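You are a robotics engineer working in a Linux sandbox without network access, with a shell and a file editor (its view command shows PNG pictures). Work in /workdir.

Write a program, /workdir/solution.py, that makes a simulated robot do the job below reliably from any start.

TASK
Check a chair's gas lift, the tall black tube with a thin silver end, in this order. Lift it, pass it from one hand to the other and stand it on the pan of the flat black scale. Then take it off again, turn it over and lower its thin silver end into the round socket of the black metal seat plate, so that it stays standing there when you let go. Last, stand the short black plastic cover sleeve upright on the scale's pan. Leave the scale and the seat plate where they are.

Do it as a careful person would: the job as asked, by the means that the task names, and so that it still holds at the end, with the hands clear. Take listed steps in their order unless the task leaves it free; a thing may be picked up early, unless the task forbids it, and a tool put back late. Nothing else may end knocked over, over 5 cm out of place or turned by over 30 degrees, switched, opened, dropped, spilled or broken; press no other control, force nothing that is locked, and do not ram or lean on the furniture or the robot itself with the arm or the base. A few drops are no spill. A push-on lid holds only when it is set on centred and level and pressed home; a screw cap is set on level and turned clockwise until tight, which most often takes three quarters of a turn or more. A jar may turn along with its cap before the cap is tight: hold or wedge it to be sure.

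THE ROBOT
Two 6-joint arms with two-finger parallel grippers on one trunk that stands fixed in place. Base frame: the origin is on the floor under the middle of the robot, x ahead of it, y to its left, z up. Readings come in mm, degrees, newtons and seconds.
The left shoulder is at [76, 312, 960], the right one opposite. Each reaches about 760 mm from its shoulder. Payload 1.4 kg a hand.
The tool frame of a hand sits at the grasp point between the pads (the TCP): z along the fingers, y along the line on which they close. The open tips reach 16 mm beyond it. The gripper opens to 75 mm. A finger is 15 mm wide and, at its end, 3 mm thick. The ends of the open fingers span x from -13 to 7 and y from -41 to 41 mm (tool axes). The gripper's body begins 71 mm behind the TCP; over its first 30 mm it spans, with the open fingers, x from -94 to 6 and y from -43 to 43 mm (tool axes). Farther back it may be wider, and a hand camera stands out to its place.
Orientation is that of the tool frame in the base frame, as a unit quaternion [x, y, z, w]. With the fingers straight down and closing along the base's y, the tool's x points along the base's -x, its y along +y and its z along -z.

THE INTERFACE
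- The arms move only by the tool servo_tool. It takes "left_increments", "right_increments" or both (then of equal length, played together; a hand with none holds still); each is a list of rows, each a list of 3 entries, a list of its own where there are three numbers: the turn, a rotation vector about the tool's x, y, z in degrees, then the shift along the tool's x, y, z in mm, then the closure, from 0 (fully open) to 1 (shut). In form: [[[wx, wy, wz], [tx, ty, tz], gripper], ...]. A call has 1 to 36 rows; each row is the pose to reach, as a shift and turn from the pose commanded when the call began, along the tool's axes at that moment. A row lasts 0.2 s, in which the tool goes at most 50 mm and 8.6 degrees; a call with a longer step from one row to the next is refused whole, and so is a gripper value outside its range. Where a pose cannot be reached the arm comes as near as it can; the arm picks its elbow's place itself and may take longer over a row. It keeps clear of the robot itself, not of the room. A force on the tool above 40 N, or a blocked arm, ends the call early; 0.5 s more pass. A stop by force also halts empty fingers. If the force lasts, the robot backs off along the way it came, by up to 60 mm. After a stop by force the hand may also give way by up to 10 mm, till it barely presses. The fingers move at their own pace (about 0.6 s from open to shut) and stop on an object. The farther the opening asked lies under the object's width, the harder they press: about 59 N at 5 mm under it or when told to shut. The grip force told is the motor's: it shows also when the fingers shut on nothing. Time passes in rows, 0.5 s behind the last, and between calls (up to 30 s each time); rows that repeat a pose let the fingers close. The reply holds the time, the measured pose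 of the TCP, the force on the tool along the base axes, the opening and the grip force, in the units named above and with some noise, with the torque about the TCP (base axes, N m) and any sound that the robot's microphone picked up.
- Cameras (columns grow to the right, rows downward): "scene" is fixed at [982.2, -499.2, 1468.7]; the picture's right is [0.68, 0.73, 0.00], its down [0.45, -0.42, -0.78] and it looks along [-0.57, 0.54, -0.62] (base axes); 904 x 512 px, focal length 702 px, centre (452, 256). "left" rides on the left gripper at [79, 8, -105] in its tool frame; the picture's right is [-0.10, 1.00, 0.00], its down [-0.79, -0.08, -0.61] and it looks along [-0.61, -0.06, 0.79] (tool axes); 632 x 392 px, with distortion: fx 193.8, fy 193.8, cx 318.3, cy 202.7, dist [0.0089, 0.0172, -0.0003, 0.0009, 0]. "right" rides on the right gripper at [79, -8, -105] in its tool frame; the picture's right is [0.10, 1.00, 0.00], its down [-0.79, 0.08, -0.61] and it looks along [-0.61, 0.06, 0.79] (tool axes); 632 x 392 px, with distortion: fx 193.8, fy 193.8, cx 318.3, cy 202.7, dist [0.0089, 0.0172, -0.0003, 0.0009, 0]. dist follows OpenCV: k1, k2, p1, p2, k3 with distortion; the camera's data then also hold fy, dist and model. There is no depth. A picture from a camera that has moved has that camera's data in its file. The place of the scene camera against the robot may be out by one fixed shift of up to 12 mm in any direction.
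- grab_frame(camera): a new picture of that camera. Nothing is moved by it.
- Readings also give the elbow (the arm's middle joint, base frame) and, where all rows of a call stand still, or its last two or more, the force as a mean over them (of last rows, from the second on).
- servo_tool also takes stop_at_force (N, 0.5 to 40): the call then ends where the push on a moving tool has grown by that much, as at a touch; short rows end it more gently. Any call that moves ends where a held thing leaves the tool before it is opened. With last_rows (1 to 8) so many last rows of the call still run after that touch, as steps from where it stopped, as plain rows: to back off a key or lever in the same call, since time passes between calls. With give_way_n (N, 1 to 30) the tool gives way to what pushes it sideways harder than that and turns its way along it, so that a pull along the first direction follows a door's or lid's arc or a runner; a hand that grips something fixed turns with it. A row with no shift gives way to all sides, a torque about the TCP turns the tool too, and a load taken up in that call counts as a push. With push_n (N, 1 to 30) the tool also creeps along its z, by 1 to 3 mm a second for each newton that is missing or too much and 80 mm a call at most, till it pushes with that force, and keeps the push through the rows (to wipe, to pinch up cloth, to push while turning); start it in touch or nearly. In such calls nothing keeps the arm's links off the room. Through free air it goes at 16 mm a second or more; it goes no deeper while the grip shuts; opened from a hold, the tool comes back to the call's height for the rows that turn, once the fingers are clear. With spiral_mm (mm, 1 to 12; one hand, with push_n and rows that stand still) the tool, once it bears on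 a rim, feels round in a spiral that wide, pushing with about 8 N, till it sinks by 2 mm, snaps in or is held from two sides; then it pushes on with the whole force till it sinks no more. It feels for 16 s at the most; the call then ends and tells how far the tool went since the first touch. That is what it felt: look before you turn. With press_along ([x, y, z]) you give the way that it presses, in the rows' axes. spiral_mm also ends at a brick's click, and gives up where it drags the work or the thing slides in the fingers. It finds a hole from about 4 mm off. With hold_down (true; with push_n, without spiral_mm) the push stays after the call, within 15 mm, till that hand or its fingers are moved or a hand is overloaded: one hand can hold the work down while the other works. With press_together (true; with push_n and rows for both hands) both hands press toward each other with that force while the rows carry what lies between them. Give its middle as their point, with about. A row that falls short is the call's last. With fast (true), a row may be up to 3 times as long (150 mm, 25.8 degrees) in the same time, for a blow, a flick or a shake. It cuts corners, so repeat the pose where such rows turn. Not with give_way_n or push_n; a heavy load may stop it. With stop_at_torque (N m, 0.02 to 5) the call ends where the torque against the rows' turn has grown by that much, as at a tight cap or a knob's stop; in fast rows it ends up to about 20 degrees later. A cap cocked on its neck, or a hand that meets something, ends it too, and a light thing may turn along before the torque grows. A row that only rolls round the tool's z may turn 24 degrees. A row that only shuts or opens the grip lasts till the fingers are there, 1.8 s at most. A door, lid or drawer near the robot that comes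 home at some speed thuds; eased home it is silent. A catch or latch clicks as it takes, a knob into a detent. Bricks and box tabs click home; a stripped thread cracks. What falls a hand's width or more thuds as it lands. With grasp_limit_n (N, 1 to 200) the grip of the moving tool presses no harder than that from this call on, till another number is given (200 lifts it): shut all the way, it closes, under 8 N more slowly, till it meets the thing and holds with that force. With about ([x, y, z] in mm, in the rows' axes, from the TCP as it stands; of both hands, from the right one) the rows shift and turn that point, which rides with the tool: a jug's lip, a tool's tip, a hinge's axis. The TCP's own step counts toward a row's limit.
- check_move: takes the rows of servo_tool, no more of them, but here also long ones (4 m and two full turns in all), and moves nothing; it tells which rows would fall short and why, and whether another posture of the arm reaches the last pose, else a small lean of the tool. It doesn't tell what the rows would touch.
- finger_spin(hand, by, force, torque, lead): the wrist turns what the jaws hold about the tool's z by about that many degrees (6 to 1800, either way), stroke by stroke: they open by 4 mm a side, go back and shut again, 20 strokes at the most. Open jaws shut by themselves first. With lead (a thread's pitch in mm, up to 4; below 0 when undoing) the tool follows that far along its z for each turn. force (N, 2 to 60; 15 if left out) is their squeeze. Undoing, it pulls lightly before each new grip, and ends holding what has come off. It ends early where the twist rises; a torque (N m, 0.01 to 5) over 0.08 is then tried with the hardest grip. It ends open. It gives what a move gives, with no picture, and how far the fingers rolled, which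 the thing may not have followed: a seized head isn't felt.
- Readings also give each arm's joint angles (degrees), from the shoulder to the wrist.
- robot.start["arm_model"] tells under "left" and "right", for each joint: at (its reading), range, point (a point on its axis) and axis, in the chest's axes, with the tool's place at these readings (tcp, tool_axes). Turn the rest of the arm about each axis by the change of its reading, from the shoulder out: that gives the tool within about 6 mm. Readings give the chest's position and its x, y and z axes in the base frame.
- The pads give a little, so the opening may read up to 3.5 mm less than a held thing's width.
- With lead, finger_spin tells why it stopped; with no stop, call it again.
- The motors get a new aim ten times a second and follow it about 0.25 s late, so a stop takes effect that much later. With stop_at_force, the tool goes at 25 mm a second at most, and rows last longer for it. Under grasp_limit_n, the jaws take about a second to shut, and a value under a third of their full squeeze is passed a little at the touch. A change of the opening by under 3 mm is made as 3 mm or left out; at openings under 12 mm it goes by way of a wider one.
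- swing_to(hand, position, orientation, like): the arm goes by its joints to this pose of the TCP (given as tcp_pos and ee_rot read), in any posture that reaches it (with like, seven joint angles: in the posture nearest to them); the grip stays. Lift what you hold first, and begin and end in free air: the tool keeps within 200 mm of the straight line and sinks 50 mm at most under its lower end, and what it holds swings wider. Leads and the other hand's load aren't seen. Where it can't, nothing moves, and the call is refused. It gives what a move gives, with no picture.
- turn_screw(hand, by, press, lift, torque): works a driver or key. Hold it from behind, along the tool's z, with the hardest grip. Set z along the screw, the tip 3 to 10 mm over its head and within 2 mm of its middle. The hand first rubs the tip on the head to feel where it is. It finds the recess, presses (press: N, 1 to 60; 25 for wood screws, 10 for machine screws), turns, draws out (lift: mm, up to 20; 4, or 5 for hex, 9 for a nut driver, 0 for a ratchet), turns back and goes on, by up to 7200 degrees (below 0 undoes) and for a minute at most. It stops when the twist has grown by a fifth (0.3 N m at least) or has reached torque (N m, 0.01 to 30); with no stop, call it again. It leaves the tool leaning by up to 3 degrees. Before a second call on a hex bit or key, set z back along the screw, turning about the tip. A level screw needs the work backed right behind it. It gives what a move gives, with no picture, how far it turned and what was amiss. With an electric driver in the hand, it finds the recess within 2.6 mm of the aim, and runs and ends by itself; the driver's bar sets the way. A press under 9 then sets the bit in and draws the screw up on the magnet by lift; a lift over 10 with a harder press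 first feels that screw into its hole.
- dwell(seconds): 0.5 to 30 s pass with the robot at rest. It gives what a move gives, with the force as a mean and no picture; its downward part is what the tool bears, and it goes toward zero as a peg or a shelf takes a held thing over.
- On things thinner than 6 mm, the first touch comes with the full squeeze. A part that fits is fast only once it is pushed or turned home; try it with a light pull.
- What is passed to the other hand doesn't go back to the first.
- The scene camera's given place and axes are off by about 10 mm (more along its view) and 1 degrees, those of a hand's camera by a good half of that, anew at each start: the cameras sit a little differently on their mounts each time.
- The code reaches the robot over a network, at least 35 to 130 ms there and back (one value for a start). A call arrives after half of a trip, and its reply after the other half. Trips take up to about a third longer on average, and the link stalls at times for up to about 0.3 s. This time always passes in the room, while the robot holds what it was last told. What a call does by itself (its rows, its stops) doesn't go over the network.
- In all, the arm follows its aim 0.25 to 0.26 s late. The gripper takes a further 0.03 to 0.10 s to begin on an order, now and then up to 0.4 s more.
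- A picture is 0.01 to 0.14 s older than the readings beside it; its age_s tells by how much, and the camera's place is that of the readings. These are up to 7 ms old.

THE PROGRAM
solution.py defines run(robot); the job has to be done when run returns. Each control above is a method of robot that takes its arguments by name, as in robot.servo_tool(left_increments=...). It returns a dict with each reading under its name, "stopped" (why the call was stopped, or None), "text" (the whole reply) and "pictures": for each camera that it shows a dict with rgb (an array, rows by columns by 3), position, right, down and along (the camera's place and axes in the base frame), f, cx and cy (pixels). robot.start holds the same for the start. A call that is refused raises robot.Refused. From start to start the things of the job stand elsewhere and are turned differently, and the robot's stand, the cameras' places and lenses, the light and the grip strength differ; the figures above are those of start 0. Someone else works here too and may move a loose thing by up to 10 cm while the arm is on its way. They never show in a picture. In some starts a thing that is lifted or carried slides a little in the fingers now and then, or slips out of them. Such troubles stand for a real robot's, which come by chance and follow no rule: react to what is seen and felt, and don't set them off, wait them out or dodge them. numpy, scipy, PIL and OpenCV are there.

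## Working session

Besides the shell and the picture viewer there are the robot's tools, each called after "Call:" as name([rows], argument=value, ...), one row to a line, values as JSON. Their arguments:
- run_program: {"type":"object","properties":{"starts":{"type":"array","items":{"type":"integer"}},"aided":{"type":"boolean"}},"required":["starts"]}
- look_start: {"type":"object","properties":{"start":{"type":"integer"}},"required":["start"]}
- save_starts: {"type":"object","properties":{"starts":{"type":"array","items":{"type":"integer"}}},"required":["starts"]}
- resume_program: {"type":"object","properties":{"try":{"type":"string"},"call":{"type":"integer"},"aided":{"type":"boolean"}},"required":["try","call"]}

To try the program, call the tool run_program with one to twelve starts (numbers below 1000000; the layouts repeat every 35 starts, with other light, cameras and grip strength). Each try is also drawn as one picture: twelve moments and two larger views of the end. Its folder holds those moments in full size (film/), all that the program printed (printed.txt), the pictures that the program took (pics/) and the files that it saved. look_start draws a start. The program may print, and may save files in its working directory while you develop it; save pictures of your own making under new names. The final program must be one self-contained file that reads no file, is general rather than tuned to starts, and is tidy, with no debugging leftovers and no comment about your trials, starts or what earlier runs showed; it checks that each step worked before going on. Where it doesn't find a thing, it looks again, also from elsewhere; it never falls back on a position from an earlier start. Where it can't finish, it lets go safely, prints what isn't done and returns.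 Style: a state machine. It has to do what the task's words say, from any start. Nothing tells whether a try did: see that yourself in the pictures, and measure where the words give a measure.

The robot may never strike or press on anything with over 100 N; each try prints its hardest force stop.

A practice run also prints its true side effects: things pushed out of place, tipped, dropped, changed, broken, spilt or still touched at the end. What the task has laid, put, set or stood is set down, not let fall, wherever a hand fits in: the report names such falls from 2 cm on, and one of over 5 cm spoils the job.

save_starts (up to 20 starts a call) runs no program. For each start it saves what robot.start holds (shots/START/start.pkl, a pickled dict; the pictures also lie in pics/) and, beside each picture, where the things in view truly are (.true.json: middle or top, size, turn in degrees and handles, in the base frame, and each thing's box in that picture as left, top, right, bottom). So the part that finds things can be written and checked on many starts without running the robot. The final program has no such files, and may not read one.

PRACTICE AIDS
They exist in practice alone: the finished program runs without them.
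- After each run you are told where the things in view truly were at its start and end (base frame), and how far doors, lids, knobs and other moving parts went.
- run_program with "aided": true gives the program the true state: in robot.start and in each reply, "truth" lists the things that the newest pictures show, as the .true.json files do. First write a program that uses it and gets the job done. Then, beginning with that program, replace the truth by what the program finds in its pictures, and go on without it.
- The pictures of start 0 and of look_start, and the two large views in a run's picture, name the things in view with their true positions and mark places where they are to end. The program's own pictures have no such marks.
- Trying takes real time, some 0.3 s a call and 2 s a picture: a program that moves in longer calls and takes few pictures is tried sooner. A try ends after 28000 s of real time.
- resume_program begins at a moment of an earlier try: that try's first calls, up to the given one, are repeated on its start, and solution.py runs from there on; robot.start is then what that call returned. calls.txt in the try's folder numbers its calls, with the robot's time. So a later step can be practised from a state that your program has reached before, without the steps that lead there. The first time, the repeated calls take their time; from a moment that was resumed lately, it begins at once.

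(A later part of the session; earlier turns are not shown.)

```bash
cd /workdir && cat src/h_job.py
```

```text
# ---------------------------------------------------------------- the job

# Grips, each with a cost. ROD_UP and ROD_DOWN take the tube so that the hand is at ease with that end up or down.
BY_THE_ROD = [(grip_of(235, dip, 6), cost) for dip, cost in ((40, 0), (28, 4), (52, 4))]
ROD_UP = [(grip_of(128, dip, depth), (dip - 18) / 3 - (depth + 2) / 2) for dip in (18, 30) for depth in (-2, -9)]
ROD_DOWN = [(grip_of(112, dip, depth, True), abs(dip - 18) / 4 - (depth + 2) / 2) for dip in (18, 11, 27) for depth in (-2, -9)]
ROUND_THE_COVER = [(grip_of(height, dip, depth), (45 - dip) / 10 + (3 - depth) / 4 + max(-14 - depth, 0) ** 2 / 12)
                   for height, dip in ((34, 45), (40, 34), (47, 26), (56, 21), (61, 18), (65.5, 15))
                   for depth in (3, -4, -10, -15, -19, -23, -26, -29, -32, -35)]


class Job(Hands):
    """A state machine: each state is a method that gives the next one.

    Most of them return to decide, which goes by how things stand, so the work is taken up again
    at the right step after any trouble."""

    AGAINST_THE_ROOM = ([0, -10, -20, 15, 0, 0], [40, -10, -15, 25, 0, 0], [20, -5, -10, 40, 0, 0])
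    OVER_THE_TABLE = ([-12, 8, -10, 85, 0, 0], [24, 12, -12, 85, 0, 0], [0, 30, -38, 85, 0, 0], [55, 0, -10, 85, 0, 0])
    MOST_STEPS, MOST_TROUBLES = 70, 14

    def __init__(self, robot):
        super().__init__(robot)
        self.passed = self.weighed = self.seated = self.covered = False

    @property
    def lift(self):
        return self.world.things[Lift]

    @property
    def cover(self):
        return self.world.things[Cover]

    @property
    def holder(self):
        return next((arm for arm in self.arms if arm.load is not None), None)

    def run(self):
        state, troubles = self.survey, 0
        for _ in range(self.MOST_STEPS):
            try:
                state = state()
            except MISHAPS as trouble:
                print(f"Trouble in {state.__name__}: {trouble}")
                state, troubles = self.recover, troubles + 1
            if state is None:
                return print("The gas lift is weighed and stands in the socket; the cover sleeve stands on the scale.")
            if troubles > self.MOST_TROUBLES:
                break
        self.give_up()

    def decide(self):
        world, arm = self.world, self.holder
        if world.missing():
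            return self.search
        if not world.bare.any():
            return self.chart
        self.seated = self.weighed and world.in_socket()
        self.covered = self.covered and self.seated and world.on_pan(self.cover)
        if arm is None:
            return self.inspect if self.covered else self.take_cover if self.seated else self.take_lift
        if arm.load is self.cover:
            return self.stand_cover
        rod_down, height = arm.load.local()[0, 2] > 0, inverse(arm.load.local())[2, 3]
        if rod_down:
            return self.insert if self.weighed else self.lay_down
        if not self.passed:
            return self.pass_over if arm is self.left and height > Lift.TUBE else self.stand_aside
        return self.lay_down if self.weighed and abs(height - Lift.BALANCE) < 35 else self.weigh

    # -- finding things

    def survey(self):
        """Calibrate the cameras and find the things in the scene camera's picture."""
        world = self.world
        world.register_scene()
        for shape in world.missing():
            fit, T = world.find(shape, world.views["scene"])
            if fit > PLAIN:
                world.rest(shape, T, 6)
        self.look()
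        for arm in self.arms:
            pictures, postures = [self.robot.start["pictures"][arm.name]], list(self.AGAINST_THE_ROOM)
            while world.calibrate_mount(arm, pictures) < 0.88 and postures:
                self.go(arm, self.mirrored(arm, postures.pop()))
                pictures.append(self.robot.grab_frame(camera=arm.name)["pictures"][arm.name])
        self.look(*self.arms)
        return self.decide

    def search(self):
        """Look for what is missing with all cameras, from here and then from elsewhere."""
        world = self.world
        guesses = {shape: (LIKELY, None) for shape in world.missing()}
        for arm, q in [(None, None)] + [(arm, q) for q in self.OVER_THE_TABLE for arm in self.arms]:
            if arm is not None and arm.load is None:
                self.park(arm.other)
                self.go(arm, self.mirrored(arm, q))
            self.look(*self.arms)
            for shape in world.missing():
                for view in world.views.values():
                    guesses[shape] = max(guesses[shape], world.seek(shape, view), key=lambda guess: guess[0])
                if guesses[shape][0] > PLAIN:
                    world.rest(shape, guesses[shape][1], 10)
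            if not world.missing():
                break
        for shape in world.missing():
            if guesses[shape][1] is None:
                raise Trouble(f"the {shape.name} isn't to be found")
            world.rest(shape, guesses[shape][1], 10)
        self.look(*self.arms)
        return self.decide

    def chart(self):
        """Map the bare table, where the lift can be laid down for a new grip."""
        for q in self.OVER_THE_TABLE[:2]:
            for view in self.world.views.values():
                self.world.map_table(view)
            self.go(self.right, self.mirrored(self.right, q))
            self.look(self.right)
        self.world.map_table(self.world.views["right"])
        return self.decide

    # -- the gas lift

    def grips_for_the_socket(self):
        """ROD_DOWN, with the costs raised by how hard each grip makes it to reach the socket."""
        seat = spun(self.world.seat(), SPINS)
        return [(grip, cost + ENOUGH - ease(self.right, seat @ inverse(grip), (self.lift.shape, grip)).max())
                for grip, cost in ROD_DOWN]

    def take_lift(self):
        left, right, stands = self.left, self.right, upright(self.lift.world())
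        if self.passed:
            ways = [(right, self.grips_for_the_socket())] * (self.weighed and not stands)
            ways += [(right, ROD_UP), (right, ROD_DOWN), (left, ROD_UP), (left, ROD_DOWN)]
        else:
            ways = [(left, BY_THE_ROD)] * stands + [(left, ROD_UP), (right, ROD_UP), (left, ROD_DOWN), (right, ROD_DOWN)]
        for arm, grips in ways:
            _, grip, spin = self.hold_for(arm, self.lift, grips)
            if grip is not None:
                if arm is left:
                    self.passed = self.weighed = False
                self.take(arm, self.lift, grip, spin)
                return self.decide
        raise Trouble("no hand reaches the gas lift")

    def pan_places(self, shape, spins):
        """Places on the pan, and a cost that grows toward its edge."""
        spots = grid_of(*[np.linspace(-1, 1, 9) * (half - shape.RADIUS - 8) for half in Scale.PAN_SIZE / 2], [0])
        places = [spun(pose(None, apply(self.world.things[Scale].world(), Scale.PAN + spot)), spins) for spot in spots]
        return np.concatenate(places), np.repeat(np.linalg.norm(spots, axis=1) / 5, len(spins))

    def pass_over(self):
        """The left hand holds the lift by its rod over the scale, and the right one takes the tube."""
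        world, giver, taker, lift, grip = self.world, self.left, self.right, self.lift, ROD_UP[0][0]

        def take_over(place, giver_q):
            T = spun(place, SPINS) @ inverse(grip)
            cost = strain(taker, T) - ease(taker, raised(T, -60), (lift.shape, grip))
            return rate(world, taker, [(T, None), (backed(T, STANDOFF), None)], cost, gap=75, skip=lift, other_q=giver_q)

        self.park(taker)
        places, cost = self.pan_places(lift.shape, SPINS[::2])
        score = rate(world, taker, [(places @ inverse(grip), (lift.shape, grip))], cost, skip=lift, other_q=self.PARKED)
        options = []
        for rise in (65, 105):
            place = raised(pose(None, places[score.argmax(), :3, 3]), rise)
            T = spun(place, SPINS[::3]) @ inverse(lift.local())
            given = rate(world, giver, [(T, giver.carried()), (backed(T, STANDOFF), None)], strain(giver, T) + rise / 10)
            options += [(easy + take_over(place, q).max(), q) for easy, q in zip(given, giver.posture_for(T)[0]) if easy > -np.inf]
        best, q = max(options, key=lambda option: option[0], default=(-np.inf, None))
        if best == -np.inf:
            raise Trouble("the hands find no place to meet")
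        self.go(giver, q)
        self.sight(lift, giver)
        self.close_on(taker, lift, grip, SPINS[take_over(lift.world(), giver.q).argmax()])
        giver.load = None
        play({giver: giver.shift_load(0.0), taker: taker.shift_load(1.0)})
        giver.grip(0.0)
        self.passed = True
        giver.line(backed(giver.hand.world(), STANDOFF))
        self.sight(lift, taker, giver)
        return self.decide

    def weigh(self):
        self.park(self.left)
        lift = self.put(self.right, self.place_for(self.right, *self.pan_places(self.lift.shape, SPINS)))
        self.right.wait(8)
        self.weighed = self.weighed or self.world.on_pan(lift)
        return self.decide

    def free_place(self, arm, stand, taker, grip):
        """A place on the bare table for what an arm holds, where an arm can take it with another grip."""
        world, shape = self.world, arm.load.shape
        spots = world.cells[world.elbow_room(world.cells) > 30][::7 if stand else 2]
        places = np.tile(spun(np.eye(4), SPINS[::3]) if stand else lying(shape, np.arange(0, 360, 7.5)), (len(spots), 1, 1, 1))
        places[..., :3, 3] += spots[:, None]
        room = world.elbow_room(along(places, shape.BALANCE * np.array([0.1, 0.6, 1.1, 1.55, 2.35])))
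        bulk_room = room[..., :4].min(-1)
        cost = np.maximum(90 - bulk_room, 0) / 12 + np.maximum(40 - room[..., 4], 0) / 15
        cost -= 2.0 * world.views["scene"].frames(places[..., :3, 3])
        if stand:
            cost = cost - ease(taker, places @ inverse(grip), (shape, grip)).max(1, keepdims=True)
            return self.place_for(arm, places.reshape(-1, 4, 4), cost.ravel())
        places, cost = places[bulk_room > 30], cost[bulk_room > 30]
        grasps = [spun(places, lean) @ inverse(grip) for lean in LEANS[:3]]
        cost = cost - np.max([np.minimum(ease(taker, T), ease(taker, raised(T, HOVER), (shape, grip))) - abs(lean) / 3
                              for T, lean in zip(grasps, LEANS)], axis=0)
        keep, fingers = np.argsort(cost)[:6000], arm.load.local()[2, :3]
        spin = -np.degrees(np.arctan2(fingers[1], fingers[0]))
        return self.place_for(arm, np.concatenate([spun(places[keep], spin + lean) for lean in LEANS]),
                              np.concatenate([cost[keep] + abs(lean) / 3 for lean in LEANS]))

    def stand_aside(self):
        """Stand the lift where the left hand can take it by the rod."""
        self.put(self.holder, self.free_place(self.holder, True, self.left, BY_THE_ROD[0][0]))
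        return self.decide

    def lay_down(self):
        """Lay the lift on the table, to take it the other way round."""
        grip = min(self.grips_for_the_socket() if self.weighed else ROD_UP, key=lambda g: g[1])[0]
        self.put(self.holder, self.free_place(self.holder, False, self.holder, grip))
        return self.decide

    def insert(self):
        """Lower the rod into the socket, with the left camera watching, and let go."""
        arm, lift, world = self.right, self.lift, self.world
        T = spun(world.seat(), SPINS) @ inverse(lift.local())
        stages = [(raised(T, 75), arm.carried()), (T, None), (backed(T, STANDOFF), None)]
        score = rate(world, arm, stages, strain(arm, T), gap=75, other_q=self.PARKED)
        if not np.isfinite(score).any():
            raise Trouble("the right arm doesn't reach the socket")
        spin = SPINS[score.argmax()]

        def goal(tip_height, aside=0.0):
            return shifted(spun(world.seat(tip_height), spin), aside) @ inverse(lift.local())

        points = along(world.seat(Plate.RIM_HEIGHT), np.linspace(30, Lift.LENGTH, 6))
        self.watch(self.left, points, arm.posture_for(goal(Plate.RIM_HEIGHT))[0])
        self.go(arm, arm.posture_for(goal(Plate.RIM_HEIGHT + HOVER))[0])
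        self.sight(lift, *self.arms[::-1])
        self.find_socket(goal)
        for _ in range(3):
            arm.line(goal(Plate.FLOOR_HEIGHT - 3), 7.0, free=False)
            play({arm: arm.shift_load(0.0)})
            arm.tremble()
            self.look(*self.arms)
            if np.linalg.norm(world.tip() - Plate.FLOOR_HEIGHT * UP) < 5:
                self.let_go(arm, world.seat(), 1.5)
                return self.decide
        raise Trouble("the rod sticks in the socket")

    def find_socket(self, goal, pecks=12):
        """Aim the rod's tip by sight and dip it; where it meets the rim, try again a little to the side.

        A tip that is pressed on the rim slides away from the shoulder, so the aim is a little short."""
        arm, world = self.right, self.world
        inward = unit((arm.kin.foot - world.seat()[:3, 3]) * [1, 1, 0])

        def postures(*heights):
            return [arm.posture_for(goal(Plate.RIM_HEIGHT + height, aside))[0] for height in heights]

        for peck in range(pecks):
            aside = 0.7 * inward + 0.55 * np.sqrt(peck) * turn_about(2, 137.5 * peck)[:, 0]
            for _ in range(5):
                arm.run_up(*postures(18, 5))
                if np.linalg.norm((world.tip() - aside)[:2]) < 1.5:
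                    self.look(*self.arms)
                    if np.linalg.norm((world.tip() - aside)[:2]) < 0.7:
                        break
            arm.go_on(*postures(world.tip()[2] - Plate.RIM_HEIGHT, -11))
            self.look(*self.arms)
            if world.tip()[2] < Plate.RIM_HEIGHT - 4 and np.linalg.norm(world.tip()[:2]) < 6:
                return
        raise Trouble("the rod doesn't find the socket")

    # -- the cover sleeve

    def take_cover(self):
        holds = [(arm, *self.hold_for(arm, self.cover, ROUND_THE_COVER)) for arm in self.arms]
        arm, _, grip, spin = max(holds, key=lambda hold: hold[1])
        if grip is None:
            raise Trouble("no hand reaches the cover sleeve")
        self.take(arm, self.cover, grip, spin)
        return self.decide

    def stand_cover(self):
        arm = self.holder
        self.put(arm, self.place_for(arm, *self.pan_places(self.cover.shape, SPINS)))
        self.covered = True
        return self.decide

    # -- the end, and trouble

    def inspect(self):
        """With the hands clear, see that both things still stand where they should."""
        for arm in self.arms:
            self.park(arm)
        self.look(*self.arms)
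        for arm, body in ((self.right, self.lift), (self.left, self.cover)):
            if not self.world.confirms(body):
                self.watch(arm, along(body.world(), np.linspace(0.3, 1.5, 4) * body.shape.BALANCE), arm.other.q)
                self.sight(body, arm)
                self.park(arm)
        return None if self.world.in_socket() and self.world.on_pan(self.cover) else self.decide

    def recover(self):
        """Let things come to rest, free the hands and see how things stand."""
        self.left.wait(5)
        for arm in self.arms:
            if arm.load is not None and not arm.holds():
                self.world.forget(arm.load)
                arm.load, arm.bearing = None, 0.0
        for arm in sorted(self.arms, key=lambda a: a.load is not None):
            if arm.load is not None:
                play({arm: arm.shift_load(1.0)})
            elif arm.closure:
                arm.grip(0.0)
            if self.world.missing() or clearance(self.world, arm, arm.q) < 25:
                self.draw_back(arm)
        self.look(*self.arms)
        return self.decide

    def give_up(self):
        """Set down what is held, take the hands away and tell what is left to do."""
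        arm = self.holder
        if arm is not None:
            with suppress(*MISHAPS):
                grip = arm.load.local()
                self.put(arm, self.free_place(arm, arm.load.shape.LENGTH < 100, arm, grip))
        if self.holder is not None:
            with suppress(*MISHAPS):
                self.touch_down(arm, arm.load.world(), np.arange(15, 400, 15))
            self.world.forget(arm.load)
            arm.load, arm.bearing = None, 0.0
        for arm in self.arms:
            with suppress(*MISHAPS):
                arm.grip(0.0)
                self.draw_back(arm)
                self.park(arm)
        steps = {"passing the gas lift from hand to hand": self.passed, "standing it on the scale": self.weighed,
                 "standing it in the socket": self.seated, "standing the cover sleeve on the scale": self.covered}
        print("Not done:", "; ".join(step for step, done in steps.items() if not done) or "the last check")


def run(robot):
    Job(robot).run()
```

```bash
cd /workdir && cat src/e_world.py
```

```text
# ---------------------------------------------------------------- what stands where

AREA = (220, 988, -768, 640)
POLE = np.array([[0, 0, 860, 0, 0, 1600, 35.0]])
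HALF_TURN, HEAD_DOWN, ON_ITS_SIDE = (pose(rot(turn)) for turn in ([0, 0, 180], [180, 0, 0], [0, 90, 0]))
NO_CAPSULES = np.zeros((0, 7))
PLAIN, LIKELY = 0.62, 0.45


def spun(place, spins):
    """A place turned about its own z axis by each of some angles."""
    S = np.tile(np.eye(4), np.shape(spins) + (1, 1))
    S[..., :3, :3] = turn_about(2, spins)
    return place @ S


def lying(shape, headings):
    """Poses of a round thing on its side, with its balance point over the origin."""
    return spun(pose(None, shape.RADIUS * UP), headings) @ ON_ITS_SIDE @ pose(None, -shape.BALANCE * UP)


def upright(T):
    return bool(abs(T[2, 2]) > 0.9)


def along(T, heights):
    """Points on the axis of a thing at poses T."""
    return T[..., None, :3, 3] + np.asarray(heights, float)[:, None] * T[..., None, :3, 2]


def slide_of(grip, mm):
    """A held thing may slide along the pads and swivel between them, but hardly anything else."""
    tight = min(mm, 4)
    return spread(mm, 0.12 * tight, 0.5 * mm, 0.08 * tight, 0.5 * mm, 0.1 * tight, about=-grip[:3, 3])


def unsure(body):
    return np.abs(body.root).max() > 3


class World:
    """The cameras and the things, kept up to date by fitting their outlines to pictures."""

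    SHAPES = (Plate(), Scale(), Lift(), Cover())

    def __init__(self, robot, arms):
        self.robot, self.arms = robot, arms
        self.scene = Node(camera_pose(robot.start["pictures"]["scene"]), spread(10, 10, 10, 0.7, 0.7, 0.7))
        self.chest = Node(np.eye(4), shape=Chest())
        self.things, self.views, self.sightings = {}, {}, []
        xs, ys = np.arange(AREA[0], AREA[1], 10), np.arange(AREA[2], AREA[3], 10)
        self.cells = grid_of(xs, ys, [TABLE])
        self.bare, self.room = np.zeros((len(ys), len(xs)), bool), np.zeros((len(ys) + 2, len(xs) + 2))

    def rest(self, shape, T, mm):
        """Note that a thing rests at about this pose."""
        self.things[type(shape)] = Node(T, self.play_of(shape, T, mm), shape=shape)
        return self.things[type(shape)]

    def forget(self, body):
        del self.things[type(body.shape)]

    def missing(self):
        return [shape for shape in self.SHAPES if type(shape) not in self.things]

    def play_of(self, shape, T, mm):
        """The ways in which a thing that rests at T may be off."""
        if shape.slab is not None:
            return spread(mm, mm, 0, 0, 0, mm / 2.5)
        if upright(T):
            lean = 0.7 * mm * (T[2, 2] < 0)
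            return spread(mm, mm, 0, lean, lean, 0, about=shape.LENGTH * T[:3, 2])
        axis = along(T, np.linspace(0, 1.7, 6) * shape.BALANCE)
        propped = mm * (min(self.beside(Scale, axis).min(), self.beside(Plate, axis).min()) < 0)
        return spread(mm, mm, propped, propped / 2, propped / 2, mm / 2, about=shape.BALANCE * T[:3, 2])

    def bulk(self, but=None):
        return np.concatenate([NO_CAPSULES] + [moved_capsules(body.world(), body.shape.capsules)
                                               for body in self.things.values() if body is not but])

    def beside(self, kind, points):
        """How far points lie outside a flat thing's footprint."""
        if kind not in self.things:
            return np.full(len(points), np.inf)
        body = self.things[kind]
        return (np.abs(apply(inverse(body.world()), points)[:, :2]) - body.shape.slab[:2]).max(1)

    def seat(self, tip_height=Plate.FLOOR_HEIGHT):
        """The lift's pose head down over the socket, with its tip at a height over the table."""
        return pose(None, apply(self.things[Plate].world(), Plate.SOCKET) + (tip_height + Lift.LENGTH) * UP) @ HEAD_DOWN

    def tip(self):
        """Where the lift's tip is, from the point of the table under the socket."""
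        return apply(self.things[Lift].world(), Lift.LENGTH * UP) - apply(self.things[Plate].world(), Plate.SOCKET)

    def in_socket(self):
        return self.things[Lift].parent is None and np.linalg.norm(self.tip() - Plate.FLOOR_HEIGHT * UP) < 8

    def on_pan(self, body):
        T = inverse(self.things[Scale].world()) @ body.world()
        inside = np.abs(T[:3, 3] - Scale.PAN) < np.r_[Scale.PAN_SIZE / 2 - body.shape.RADIUS + 3, 5]
        return body.parent is None and T[2, 2] > 0.9 and inside.all()

    # -- pictures

    def view(self, camera, picture=None):
        """A picture, new unless one is given, with what the robot itself hides of it."""
        picture = picture or self.robot.grab_frame(camera=camera)["pictures"][camera]
        blockers = [POLE]
        for arm in self.arms.values():
            capsules = arm.capsules(arm.q) + [0, 0, 0, 0, 0, 0, 5]
            blockers.append(capsules[arm.LINKS] if arm.name == camera else capsules)
        view = View(picture, self.scene if camera == "scene" else self.arms[camera].mount, np.concatenate(blockers))
        if camera != "scene":
            fingers, to_camera = Fingers(self.arms[camera].gap), inverse(view.node.local())
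            for part in fingers.sides(fingers.BULK) + [fingers.BODY]:
                hull = cv2.convexHull(np.clip(view.pixels(apply(to_camera, part)), -2000, 2000).astype(np.int32))
                cv2.fillConvexPoly(view.clear, hull, 0)
                cv2.polylines(view.clear, [hull], True, 0, 5)
        return view

    def register_scene(self):
        """Pin the scene camera to the robot's own beam."""
        self.views = {"scene": self.view("scene")}
        sightings = [Sighting(self.views["scene"], self.chest)]
        search(sightings, [self.scene])
        refine(sightings, [self.scene])
        self.scene.commit(spread(3, 3, 3, 0.2, 0.2, 0.2))

    def calibrate_mount(self, arm, pictures):
        """Find a camera on its mount from its open fingers; gives how well they fit."""
        fingers = Node(np.eye(4), parent=arm.hand, shape=Fingers(arm.gap))
        sightings = [Sighting(View(picture, arm.mount), fingers) for picture in pictures]
        arm.mount.reset(arm.nominal_mount, arm.mount.root)
        search(sightings, [arm.mount], ((4, 1.0), (2, 0.5), (2, 0.25), (2, 0.1)), 6000)
        refine(sightings, [arm.mount])
        arm.sample_view = self.view(arm.name, pictures[-1])
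        return max(hits / count for hits, count, _ in (s.support() for s in sightings))

    def look(self, *cameras):
        """Take pictures and bring the hands and the things into line with them; gives what has been moved."""
        for arm in self.arms.values():
            if arm.load is not None:
                arm.load.commit(slide_of(arm.load.local(), min(0.3 + np.abs(arm.q - arm.seen_at).max() / 3, 4)))
            arm.before_looking()
        self.views = {camera: self.view(camera) for camera in ("scene",) + cameras}
        moved = self.follow_up([self.views["scene"]])
        self.fit()
        more = self.follow_up(list(self.views.values())) if cameras else []
        if self.reconsider() or more:
            self.fit()
        return moved + more

    def sightings_of(self, body, views=None):
        others = [b for b in self.things.values() if type(b.shape) is not type(body.shape)]
        return [Sighting(view, body, others) for view in views or self.views.values()]

    def fit(self):
        bodies = list(self.things.values())
        self.sightings = [s for body in bodies for s in self.sightings_of(body)]
        self.sightings = [s for s in self.sightings + self.sightings_of(self.chest, [self.views["scene"]]) if s.trace() > 6]
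        loose = [body for body in bodies if body.parent is None and unsure(body)]
        for body in loose:
            search([s for s in self.sightings if s.body is body and s.view.node is self.scene], [body])
        unplaced = [arm.hand for arm in self.arms.values()]
        for arm in sorted(self.arms.values(), key=lambda a: a.load is not None):
            unplaced.remove(arm.hand)
            own = [s for s in self.sightings if (s.body.rides_on(arm.hand) or s.view.node.rides_on(arm.hand))
                   and not any(s.body.rides_on(hand) for hand in unplaced)]
            if own:
                anchors = [s for s in self.sightings if s.body in loose and s.view.node is self.scene]
                search(own + anchors, [arm.hand] + loose + [body for body in bodies if body is arm.load], WIDE_SEARCH, 5000)
        refine(self.sightings, [self.scene] + [arm.hand for arm in self.arms.values()] + bodies)
        self.scene.commit(spread(0.3, 0.3, 0.3, 0.02, 0.02, 0.02))
        for arm in self.arms.values():
            arm.after_looking()
        for body in bodies:
            body.commit(self.play_of(body.shape, body.local(), 0.4) if body.parent is None else slide_of(body.local(), 0.1))

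    def shown(self, body, view):
        """The share of a thing's outline that a picture bears out; None where too little of it should show."""
        hits, count, lost = support(self.sightings_of(body, [view]))
        return hits / (count - 0.7 * lost) if count - 0.7 * lost > 25 else None

    def confirms(self, body, camera=None, share=0.55):
        """Whether one of the last pictures, or a camera's, clearly shows the thing where it is taken to be."""
        return any((self.shown(body, view) or 0) > share for name, view in self.views.items() if camera in (None, name))

    def follow_up(self, views):
        """Find again what none of the pictures shows in its place; gives what has been moved."""
        moved = []
        for body in list(self.things.values()):
            T, shape = body.world(), body.shape
            shares = {view: share for view in views if (share := self.shown(body, view)) is not None}
            astray = shares and max(shares.values()) < (0.35 if shape.slab is None else 0.65)
            if astray and body.parent is None and T[2, 2] > -0.9 and not unsure(body):
                places = [self.find(shape, view, apply(T, shape.BALANCE * UP), not upright(T))[1] for view in shares]
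                fit, place = max(((self.rating(Node(P, shape=shape), views), P) for P in places), key=lambda f: f[0])
                if fit > max(0.5, self.rating(body, views) + 0.2):
                    moved.append(self.rest(shape, place, 4).shape)
        return moved

    def reconsider(self):
        """Try whether a load has slid far in the fingers, or a flat thing lies the other way round."""
        changed = False
        for body in self.things.values():
            if body.parent is not None:
                rival = Node(body.local(), slide_of(body.local(), 16), body.parent, body.shape)
                search(self.sightings_of(rival), [rival], WIDE_SEARCH)
                refine(self.sightings_of(rival), [rival])
                root = slide_of(rival.local(), 2)
            elif body.shape.slab is not None:
                rival, root = Node(body.local() @ HALF_TURN, shape=body.shape), body.root
            else:
                continue
            if (support(self.sightings_of(rival)) - support(self.sightings_of(body))) @ [1, -0.5, 0.3] > 8:
                body.reset(rival.local(), root)
                changed = True
        return changed

    # -- searching

    def rating(self, body, views):
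        """The share of an outline that lies on edges; less where little of it shows or it isn't black."""
        sightings = self.sightings_of(body, views)
        if isinstance(body.shape, Lift) and not upright(body.world()):
            sightings += [Sighting(s.view, Node(body.world(), shape=Rod()), s.others) for s in sightings]
        hits, count, _ = support(sightings)
        dark = 1.0 if isinstance(body.shape, Scale) else min(1.0, 0.3 + max(blackness(view, body) for view in views))
        return hits / (count + 25) * dark

    def ground(self, shape, spots):
        """The heights at which a thing could rest at spots; nan where another is in the way."""
        if shape.slab is not None:
            return np.where(self.beside(Plate if isinstance(shape, Scale) else Scale, spots) > 70, TABLE, np.nan)
        heights = TABLE + Scale.HEIGHT * (self.beside(Scale, spots) < 0)
        return np.where(self.beside(Plate, spots) > (10 if isinstance(shape, Cover) else -45), heights, np.nan)

    def find(self, shape, view, near=None, fallen=False):
        """Search for a thing, all over or near a point; gives how well the best place fits, and its pose."""
        area = AREA if near is None else (near[0] - 128, near[0] + 127, near[1] - 128, near[1] + 127)
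        two_ways = shape.slab is not None or fallen
        rests = lying(shape, np.arange(0, 180, 8)) if fallen else spun(np.eye(4), np.arange(0, 180 if two_ways else 1, 6))
        fits = [(0.0, np.eye(4))]
        for T in scan(view, shape, rests, area, lambda spots: self.ground(shape, spots)):
            middle = apply(T, shape.BALANCE * UP * fallen)
            for start in (T, turned(T, HALF_TURN[:3, :3], middle))[:1 + two_ways]:
                body = Node(start, np.c_[self.play_of(shape, start, 9), spread(0, 0, 3, 0, 0, 0)], shape=shape)
                sighting = self.sightings_of(body, [view])
                if fallen:
                    search(sighting, [body], tries=800)
                refine(sighting, [body], (6, 4, 2))
                fits.append((self.rating(body, [view]), shifted(body.world(), -3 * body.z[-1] * UP)))
        return max(fits, key=lambda fit: fit[0])

    def seek(self, shape, view):
        """Search a picture for a thing that may stand, lie or sit in the socket."""
        fits = [self.find(shape, view)]
        if isinstance(shape, Lift) and Plate in self.things:
            fits.append((self.rating(Node(self.seat(), shape=shape), [view]), self.seat()))
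        if shape.slab is None and max(fit for fit, _ in fits) < 0.75:
            fits.append(self.find(shape, view, fallen=True))
        return max(fits, key=lambda fit: fit[0])

    # -- the table

    def map_table(self, view):
        """Note the cells that a picture shows to be bare table: those that look like most of it."""
        beside = np.minimum(self.beside(Scale, self.cells), self.beside(Plate, self.cells))
        seen = view.sees(self.cells, self.bulk() + [0, 0, 0, 0, 0, 0, 3]) & (beside > 0)
        seen &= apply(inverse(self.things[Scale].world()), self.cells)[:, 1] > -Scale.slab[1]
        near = seen & (beside < 150)
        if near.sum() > 80:
            colours = np.log(cv2.blur(view.rgb, (3, 3))[view.index(view.project(self.cells))] + 8.0)
            off = colours - np.median(colours[near], axis=0)
            bright = off.mean(1)
            alike = (np.abs(bright + 0.1) < 0.45) & (np.abs(off - bright[:, None]).max(1) < 0.08)
            self.bare |= (seen & alike).reshape(self.bare.shape)
            self.room = 10 * cv2.distanceTransform(np.pad(cv2.medianBlur(self.bare.astype(np.uint8), 3), 1), cv2.DIST_L2, 5) - 5

    def elbow_room(self, points):
        """How far points lie from anything that is not known to be bare table."""
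        index = np.rint((points[..., :2] - self.cells[0, :2]) / 10).astype(int) + 1
        index = np.clip(index, 0, np.array(self.room.shape[::-1]) - 1)
        return self.room[index[..., 1], index[..., 0]]
```

```bash
cd /workdir && cat src/f_plan.py && cat dev/hooks.py && cat dev/ctl3.py dev/show.sh dev/pre.py dev/exp3.py
```

```text
# ---------------------------------------------------------------- choosing postures and ways

CLUTTER_HEIGHT, ENOUGH = 110.0, 15.0


def box_distance(capsules, T, low, high):
    """Distances from capsules to a box given in the frame T."""
    a, b = apply(inverse(T), capsules[..., :3]), apply(inverse(T), capsules[..., 3:6])
    points = a[..., None, :] + np.linspace(0, 1, 6)[:, None] * (b - a)[..., None, :]
    outside = np.maximum(low - points, points - high)
    distance = np.linalg.norm(np.maximum(outside, 0), axis=-1) + np.minimum(outside.max(-1), 0)
    return distance.min(-1) - capsules[..., 6]


def capsule_distance(moving, fixed):
    """Distances from each moving capsule to the nearest fixed one."""
    m = moving[..., None, :]
    if len(fixed) == 0:
        return np.full(moving.shape[:-1], np.inf)
    return (segment_distance(m[..., :3], m[..., 3:6], fixed[:, :3], fixed[:, 3:6]) - m[..., 6] - fixed[:, 6]).min(-1)


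def rooms(world, arm, q, load=None, gap=None, skip=None, other_q=None):
    """For each capsule of an arm at postures: the room to what is flat, and to everything else."""
    moving = arm.capsules(q, gap, load)
    fixed = [POLE, arm.other.capsules(arm.other.q if other_q is None else other_q) + [0, 0, 0, 0, 0, 0, 6]]
    below = np.minimum(moving[..., 2], moving[..., 5]) - moving[..., 6] - TABLE
    for body in world.things.values():
        if body is not arm.load and body is not skip:
            fixed.append(moved_capsules(body.world(), body.shape.capsules))
            if body.shape.slab is not None:
                below = np.minimum(below, box_distance(moving, body.world(), -body.shape.slab, body.shape.slab))
    room = capsule_distance(moving, np.concatenate(fixed))
    room[..., 2:] = np.minimum(room[..., 2:], box_distance(moving[..., 2:, :], np.eye(4), Chest.LOW, Chest.HIGH))
    ahead, behind = moving[..., arm.CAMERA:, None, :], moving[..., None, arm.LINKS, :]
    fold = segment_distance(ahead[..., :3], ahead[..., 3:6], behind[..., :3], behind[..., 3:6]) - ahead[..., 6] - behind[..., 6]
    room[..., arm.CAMERA:] = np.minimum(room[..., arm.CAMERA:], fold.min(-1))
    return below, room


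def clearance(world, arm, q):
    """The least room round an arm and its load at postures."""
    return np.minimum(*rooms(world, arm, q, arm.carried())).min(-1)


def headroom(world, arm, q):
    """How far an arm and its load stay from what may stand where the table isn't known to be bare."""
    capsules = arm.capsules(q, load=arm.carried())[..., arm.LINKS.stop:, :]
    ends = capsules[..., :6].reshape(capsules.shape[:-1] + (2, 3))
    if Lift in world.things:
        room = np.maximum(ends[..., 2] - TABLE - CLUTTER_HEIGHT, world.elbow_room(ends))
    else:
        room = ends[..., 2] - TABLE - Lift.LENGTH
    return (room.min(-1) - capsules[..., 6]).min(-1)


def find_way(world, arm, goal):
    """Postures that lead to the goal with room to spare; less of it is asked near both ends."""
    def room_at(q):
        return np.stack([clearance(world, arm, q), headroom(world, arm, q)], -1)

    def clear(a, b):
        q = between(a, b)
        away = np.abs(q[:, None] - ends).max(-1)
        need = (end_room - 3 + away[..., None] * [0.8, 1.5]).min(1)
        return (room_at(q) >= np.minimum(need, margins)).all()

    ends = np.array([arm.q, goal])
    end_room = room_at(ends)
    for margins in ((28, 10), (22, -np.inf), (12, -np.inf)):
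        way = [goal] if clear(arm.q, goal) else detour(arm, goal, clear)
        if way:
            return way
    raise Trouble(f"the {arm.name} arm finds no clear way")


def detour(arm, goal, clear, turns=700):
    """Grow trees of postures from both ends until they meet, and cut the way's corners."""
    random, start = np.random.default_rng(1), arm.q
    trees = [[[start]], [[goal]]]
    for turn in range(turns):
        grown, facing = trees[turn % 2], trees[1 - turn % 2]
        aim = start + random.uniform() * (goal - start) + random.normal(size=6) * min(8 + turn / 10, 50)
        aim = np.clip(aim, arm.kin.low + 8, arm.kin.high - 8)
        branch = min(grown, key=lambda b: np.abs(b[-1] - aim).sum())
        aim = branch[-1] + (aim - branch[-1]) * min(1, random.uniform(8, 30) / np.abs(aim - branch[-1]).max())
        if ease_of(arm, aim, arm.carried()) < 4 or not clear(branch[-1], aim):
            continue
        grown.append(branch + [aim])
        other = min(facing, key=lambda b: np.abs(b[-1] - aim).sum())
        if clear(aim, other[-1]):
            way = grown[-1] + other[::-1] if turn % 2 == 0 else other + grown[-1][::-1]
            kept = [0]
            while kept[-1] < len(way) - 1:
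                last = kept[-1]
                kept.append(next(k for k in range(len(way) - 1, last, -1) if k == last + 1 or clear(way[last], way[k])))
            return [way[k] for k in kept[1:]]
    return None


def grip_of(height, dip, depth=0.0, flipped=False):
    """The pose in the tool frame of an upright round thing, taken with dipped fingers.

    The grasp point is at a height and a depth beyond the thing's axis; flipped gives the grip
    that has dipped fingers when the thing is upside down."""
    R = (HEAD_DOWN[:3, :3] if flipped else np.eye(3)) @ tool_axes(0.0, dip)
    return inverse(pose(R, [depth, 0, height]))


def raised(T, mm):
    T = np.array(T)
    T[..., 2, 3] += mm
    return T


def backed(T, mm):
    return T @ pose(None, [0, 0, -mm])


def ease_of(arm, q, load=None):
    """The degrees left to a joint limit, a straight elbow or a wrist that lines up two joints."""
    slack = np.minimum(arm.kin.slack(q), arm.kin.slack(q + arm.sag(q, load)))
    return np.min([slack, 78 - np.abs(q[..., 4]), (arm.kin.bend(q + arm.error[:6]) + 2) / 3], axis=0)


def ease(arm, T, load=None):
    """How easy tool poses are; below zero they are out of reach."""
    q, short = arm.posture_for(T)
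    return np.minimum(ease_of(arm, q, load) - short / 2, ENOUGH)


def rate(world, arm, stages, cost=0.0, most=1200, **situation):
    """Score ways of doing something; each stage is (tool poses, load), with one pose for each way.

    A way gets marks up to ENOUGH for its ease, its room over what is flat and its room elsewhere,
    and each has to be above zero. Its score is what the marks lack, plus its cost, below zero.
    The fingers, the camera and the load need less room, and the load may rest on what is flat."""
    marks = np.zeros((3, len(stages[0][0])))
    marks[0] = np.min([ease(arm, T, load) for T, load in stages], axis=0)
    order = np.argsort(np.where(marks[0] > 0, cost - marks[0], np.inf))[:most]
    marks[1:, order] = ENOUGH
    for T, load in stages:
        below, room = rooms(world, arm, arm.posture_for(T[order])[0], load, **situation)
        below[:, np.r_[arm.FINGERS, arm.CAMERA - 1, arm.CAMERA]] *= 4
        below[:, arm.LOAD] += 100
        room[:, arm.FINGERS] *= 1.5
        room[:, arm.LOAD] *= 2
        marks[1:, order] = np.minimum(marks[1:, order], np.min([below, room], axis=-1) / 2)
    return np.where((marks > 0).all(0), (marks - ENOUGH).sum(0) - cost, -np.inf)


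def strain(arm, T):
    """A cost that favours straight wrists and short moves, and shuns postures in which the arm was held up."""
    q = arm.posture_for(T)[0]
    sore = sum(np.exp(-(np.abs(q - spot).max(-1) / 15) ** 2) for spot in arm.sore_spots)
    return 0.03 * np.abs(q[..., 4]) + 0.01 * np.abs(q - arm.q).max(-1) + 6 * sore


def lookout(world, arm, points, other_q):
    """A posture from which an arm's camera sees points well, across the scene camera's line of sight."""
    random, count, middle = np.random.default_rng(1), 8000, points.mean(0)
    heading, dip = random.uniform(-180, 180, count), random.uniform(12, 70, count)
    sight, distance = tool_axes(heading, dip)[..., 2], random.uniform(200, 600, count)
    T = np.tile(np.eye(4), (count, 1, 1))
    T[:, :3, :3] = tool_axes(heading + random.uniform(-40, 40, count), dip + random.uniform(5, 40, count))
    eyes = middle - distance[:, None] * sight
    T[:, :3, 3] = eyes - T[:, :3, :3] @ arm.mount.local()[:3, 3]
    easy = ease(arm, T) > 8
    T, eyes, heading, distance = T[easy], eyes[easy], heading[easy], distance[easy]
    q = arm.posture_for(T)[0]
    other = arm.other.capsules(other_q, load=arm.other.carried())
    below, room = rooms(world, arm, q, other_q=other_q)
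    room = np.min([below - 20, room, capsule_distance(arm.capsules(q), other) - 25], axis=(0, 2))
    local = np.einsum("nji,nkj->nki", (T @ arm.mount.local())[:, :3, :3], points - eyes[:, None])
    seen = arm.sample_view.clear[arm.sample_view.index(arm.sample_view.pixels(local))] > 0
    blockers = np.r_[other[:arm.CAMERA], world.bulk(arm.other.load)]
    blockers = blockers[(segment_distance(points[:, None], points[:, None], blockers[:, :3], blockers[:, 3:6]) > blockers[:, 6]).all(0)]
    gaps = segment_distance(eyes[:, None, None], points[None, :, None], blockers[:, :3], blockers[:, 3:6]) - blockers[:, 6]
    score = (seen & (gaps.min(-1) > 8)).mean(1) ** 2 / (distance + 150) * (room > 32) * (headroom(world, arm, q) > 12)
    score *= 0.25 + np.abs(np.sin(np.radians(heading) - np.arctan2(*(middle - world.scene.world()[:3, 3])[1::-1])))
    return q[(score * (1 - np.abs(q - arm.q).max(-1) / 900)).argmax()] if score.any() else None

# ---- development hooks
import traceback as _tb, functools as _ft, sys as _sys
np.set_printoptions(suppress=True,linewidth=200,precision=1)
import builtins as _bi
_dbg=[]
def print(*a):
    _dbg.append(' '.join(map(str,a)))
    e=_sys.exc_info()[1]
    if e is not None and not isinstance(e,Trouble): _dbg.append('  '+_tb.format_exc().replace('\n','\n  '))
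def _f(v): return '['+' '.join(f'{x:.1f}' for x in np.ravel(v))+']'
_look=World.look
def _hook_look(W,*c):
    t0=_tm.process_time(); out=_look(W,*c); r=W.robot; n=len(r.log)-1
    tr={}
    for e in r.log[-len(c)-1:]:
        for t in e[2].get('truth',[]): tr[t['name']]=t
    s=f'  L{n} '+''.join(x[0] for x in W.views)+' '+' '.join(k.name[:2]+':'+'/'.join('-' if a is None else f'{a*100:.0f}' for a in [W.shown(b,v) for v in W.views.values()]) for k,b in W.things.items())
    held=any(a.load is not None for a in W.arms.values())
    for k,name,mid in((Lift,'gas lift',145),(Cover,'gas lift cover',31)):
        if k in W.things and (k is Lift)!=(Lift in W.things and Plate in W.things and W.in_socket() and (held or W.things[Lift].parent is None and _state[0] in('take_cover','stand_cover','inspect'))):
            b=W.things[k]; T=b.world(); p=apply(T,[0,0,mid]); s+=f' | {_f(p)} t{angle_between(T[:3,2],UP):.1f}'
            if name in tr: s+=f" err {_f(p-tr[name]['centre'])} {tr[name]['tilt']}"
            if b.parent: G=inverse(b.local()); s+=f' s{G[2,3]:.0f} dip{-np.degrees(np.arcsin(G[2,2])):.0f} dep{G[:2,3]@unit(G[:2,2]):.0f}'
            if k is Lift and T[2,2]<-.9 and Plate in W.things: s+=' tip '+_f(W.tip())
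    print(s+f' {_tm.process_time()-t0:.1f}s')
    cv2.imwrite(f'v{n:03d}.jpg',np.hstack([cv2.copyMakeBorder(draw(v,W.sightings,z=1),0,512-v.rgb.shape[0],0,0,0) for v in W.views.values()])[...,::-1])
    return out
World.look=_hook_look
def _wrap(cls,name,after=None,before=None):
    f=getattr(cls,name)
    @_ft.wraps(f)
    def g(s,*a,**k):
        if before: before(s,*a)
        out=f(s,*a,**k)
        if after: after(s,out,*a)
        return out
    setattr(cls,name,g)
def _pose_err(a,T): H=a.hand.world(); return _f(H[:3,3]-T[:3,3])+_f(rotvec(H[:3,:3]@T[:3,:3].T))
def _tip(a):
    if a.load is not None and isinstance(a.load.shape,Lift) and a.load.world()[2,2]<-.9: return ' tip '+_f(_job[0].world.tip())
    return ''
_wrap(Arm,'line',lambda a,o,T,*r:print(f'  {len(a.robot.log)-1} line',a.name[0],_pose_err(a,T)+_tip(a)))
_wrap(Arm,'grip',lambda a,o,c:print(f'  {len(a.robot.log)-1} grip',a.name[0],c,a.gap))
_wrap(Arm,'follow',lambda a,o,p,mm=28,*r:mm>20 and print(f'  {len(a.robot.log)-1} go',a.name[0],len(p),np.round(p[-1]).astype(int).tolist(),_pose_err(a,a.pose_at(p[-1]))))
_wrap(Hands,'hold_for',lambda s,o,a,*r:print('  hold',a.name,round(o[0],1),None if o[1] is None else _f(inverse(o[1])[:3,3])+f' dip {-np.degrees(np.arcsin(inverse(o[1])[2,2])):.0f}'))
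_wrap(World,'find',lambda s,o,sh,*r:print('  find',sh.name,round(o[0],2),_f(o[1][:3,3])+_f(o[1][:3,2])))
_wrap(World,'reconsider',lambda s,o:o and print('  reconsidered'))
_wrap(World,'calibrate_mount',lambda s,o,a,v:print('  mount',a.name,round(o,2),_f(a.mount.root@a.mount.z)))
_state=['']; _job=[None]
def _enter(s,n):
    _state[0]=n; print('STATE',n,len(s.left.robot.log)-1,'t',max(e[2].get('t',0) for e in s.left.robot.log))
for _n in 'survey search chart take_lift pass_over weigh stand_aside lay_down insert take_cover stand_cover inspect recover give_up'.split():
    _wrap(Job,_n,before=lambda s,_n=_n:_enter(s,_n))
def run(robot):
    robot=Recorder(robot); job=None
    try:
        job=_job[0]=Job(robot); job.run()
    except Exception: print('EXC',_tb.format_exc().splitlines()[-1]); print('  '+_tb.format_exc().replace('\n','\n  '))
    finally:
        robot.save()
        if job:
            W=job.world; cv2.imwrite('bare.png',W.bare.T[::-1,::-1].astype(np.uint8)*255)
            for a in job.arms: print(' ',a.name,'law',_f(a.law.T*10),'err',_f(a.error))
        open('dbg.txt','w').write('\n'.join(_dbg)+'\n')
        _bi.print('\n'.join(l[:110] for l in _dbg if not l.startswith((' ','STATE'))).replace('The gas lift is weighed and stands in the socket; the cover sleeve stands on the scale.','OK')[-600:])
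from replay import *
import sys
run,a,b=sys.argv[1],int(sys.argv[2]),int(sys.argv[3])
d=glob.glob(f'/workdir/runs/{run}*')[0]; src=open(d+'/solution.py').read(); src=src[:src.index('# ---- development hooks')]
G={}; exec(src,G); r=Replay(load(run),b); out=[]
f=G['Arm'].follow
def g(s,path,*x,**k):
    q0=s.q.copy(); a0=s.aim.copy(); f(s,path,*x,**k)
    if len(r.log)>a and s.name==(sys.argv[4] if len(sys.argv)>4 else 'right'):
        F=lambda v:' '.join(f'{x:5.2f}' for x in v)
        print(len(r.log)-1,'aim',F(s.aim),'|miss',F(s.q-path[-1]),'| lead',F(s.aim-s.q-s.sag(s.q,s.carried())*s.bearing))
G['Arm'].follow=g
J=G['Job'](r)
try: J.run()
except End as e: print(np.round(J.right.law.T,2), J.right.q)
#!/bin/sh
# show.sh RUN FROM TO : debug lines
sed -n "/$2/,/$3/p" /workdir/runs/$1*/dbg.txt | grep -v '^$' | sed 's/ [0-9.]*s$//' | cut -c1-${W:-230}

# ---- resume helper: answers the first _N calls from a log
class _Pre:
    def __init__(s,robot): s._r=robot; s.start=_log[0][2]; s.Refused=robot.Refused; s.i=0
    def __getattr__(s,name):
        def g(**k):
            s.i+=1
            if s.i<=_N: assert _log[s.i][0]==name; return _log[s.i][2]
            return getattr(s._r,name)(**k)
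        return g
class _Done(BaseException): pass
_run=run
def run(robot):
    try: _run(_Pre(robot))
    except _Done: pass
_log=_pk.load(open('/workdir/runs/012_start15/log.pkl','rb')); _N=160
OWN=np.array([0,33,15,8,8,0.])
def _terms(self,q,way):
    sag=self.sag(q,self.carried())*self.bearing
    own=np.degrees(np.degrees(self.twists(q,(-44,0,-110))[...,2,:])/1000*OWN/self.STIFFNESS)
    return np.stack([sag,0*sag+way,np.abs(sag+own)*way,0*sag+1],-1)
def _exp(J):
    a=J.left; W=J.world; F=lambda v:' '.join(f'{x:5.2f}' for x in v)
    Arm.terms=_terms
    for b in J.arms: b.law[:,1]=[.17,.02,.18,.2,.17,.2]; b.law[:,2]=[.06,.068,.065,.035,.035,.05]
    learn=Arm.learn
    def ln(s,way,noise,moved):
        0 and print('    q',F(s.q),'miss',F(s.aim-s.command(s.q,way)))
        if s.q[2]+76>35: learn(s,way,noise,moved)
    Arm.learn=ln
    J.park(J.right)
    Cover.RADIUS=30.
    Cover.outline=lambda s,eye:lathe_outline([(33.3,0),(33.3,62),(27.8,77)],eye)
    def rel():
        G=inverse(J.cover.world())@a.hand.world(); tip=apply(G,[0,0,15]); return f'tip beyond axis {tip[:2]@unit(G[:2,2]):.1f} height {tip[2]:.1f} tcp {G[2,3]:.1f} dip {-np.degrees(np.arcsin(G[2,2])):.1f}'
    for k,(h,d,dep) in enumerate(((77,11,-17),(77,11,-20),(77,11,-23),(77,11,-26),(56,21,-19),(56,21,-22),(56,21,-25),(56,21,-28))):
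        body=J.cover; spins=np.arange(-180,180,1.)
        if dep is None:
            for dep in np.arange(0,-45,-1.):
                q,short=a.posture_for(spun(body.world(),spins)@inverse(grip_of(h,d,dep)))
                if short.min()<1e-3: break
        grip=grip_of(h,d,dep); q,short=a.posture_for(spun(body.world(),spins)@inverse(grip))
        spin=spins[(np.abs(q[:,4])+100*short+1000*(a.kin.slack(q)<3)+1000*(np.abs(q[:,5])>20)).argmin()]
        Cover.RADIUS=30. if h>70 else 33.3
        print('TRIAL',h,d,dep,short.min())
        g=a.grip
        def grip_(c,**o):
            if c: print('  closing',rel())
            g(c,**o)
        a.grip=grip_
        try:
            J.close_on(a,body,grip,spin)
            a.wait(8); print('  gap',a.gap); J.look(a); print('  ',rel())
            if h>70:
                H=a.hand.world(); a.line(shifted(H,5*unit(-H[:3,2]*[1,1,0])+(2 if k<2 else 14)*UP),8.,free=False); print('  gap',a.gap); J.look(a); print('  ',rel())
            else:
                a.line(raised(a.hand.world(),12),8.); a.wait(20); print('  gap',a.gap); J.look(a); print('  ',rel())
                J.touch_down(a,pose(None,[*body.world()[:2,3],TABLE])@pose(levelled(body.shape,body.world())[0][:3,:3]))
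            J.let_go(a,pose(None,[*body.world()[:2,3],TABLE]),6)
        except Trouble as e:
            print('  trouble',e)
            if a.load is not None: W.rest(body.shape,pose(None,[*body.world()[:2,3],TABLE]),10); a.load=None
            a.grip(0.); a.line(backed(a.hand.world(),STANDOFF))
            for _ in range(2):
                try: J.look(a)
                except Trouble as e: print('  ',e)
        a.grip=g
    raise _Done()
Job.take_cover=_exp
```

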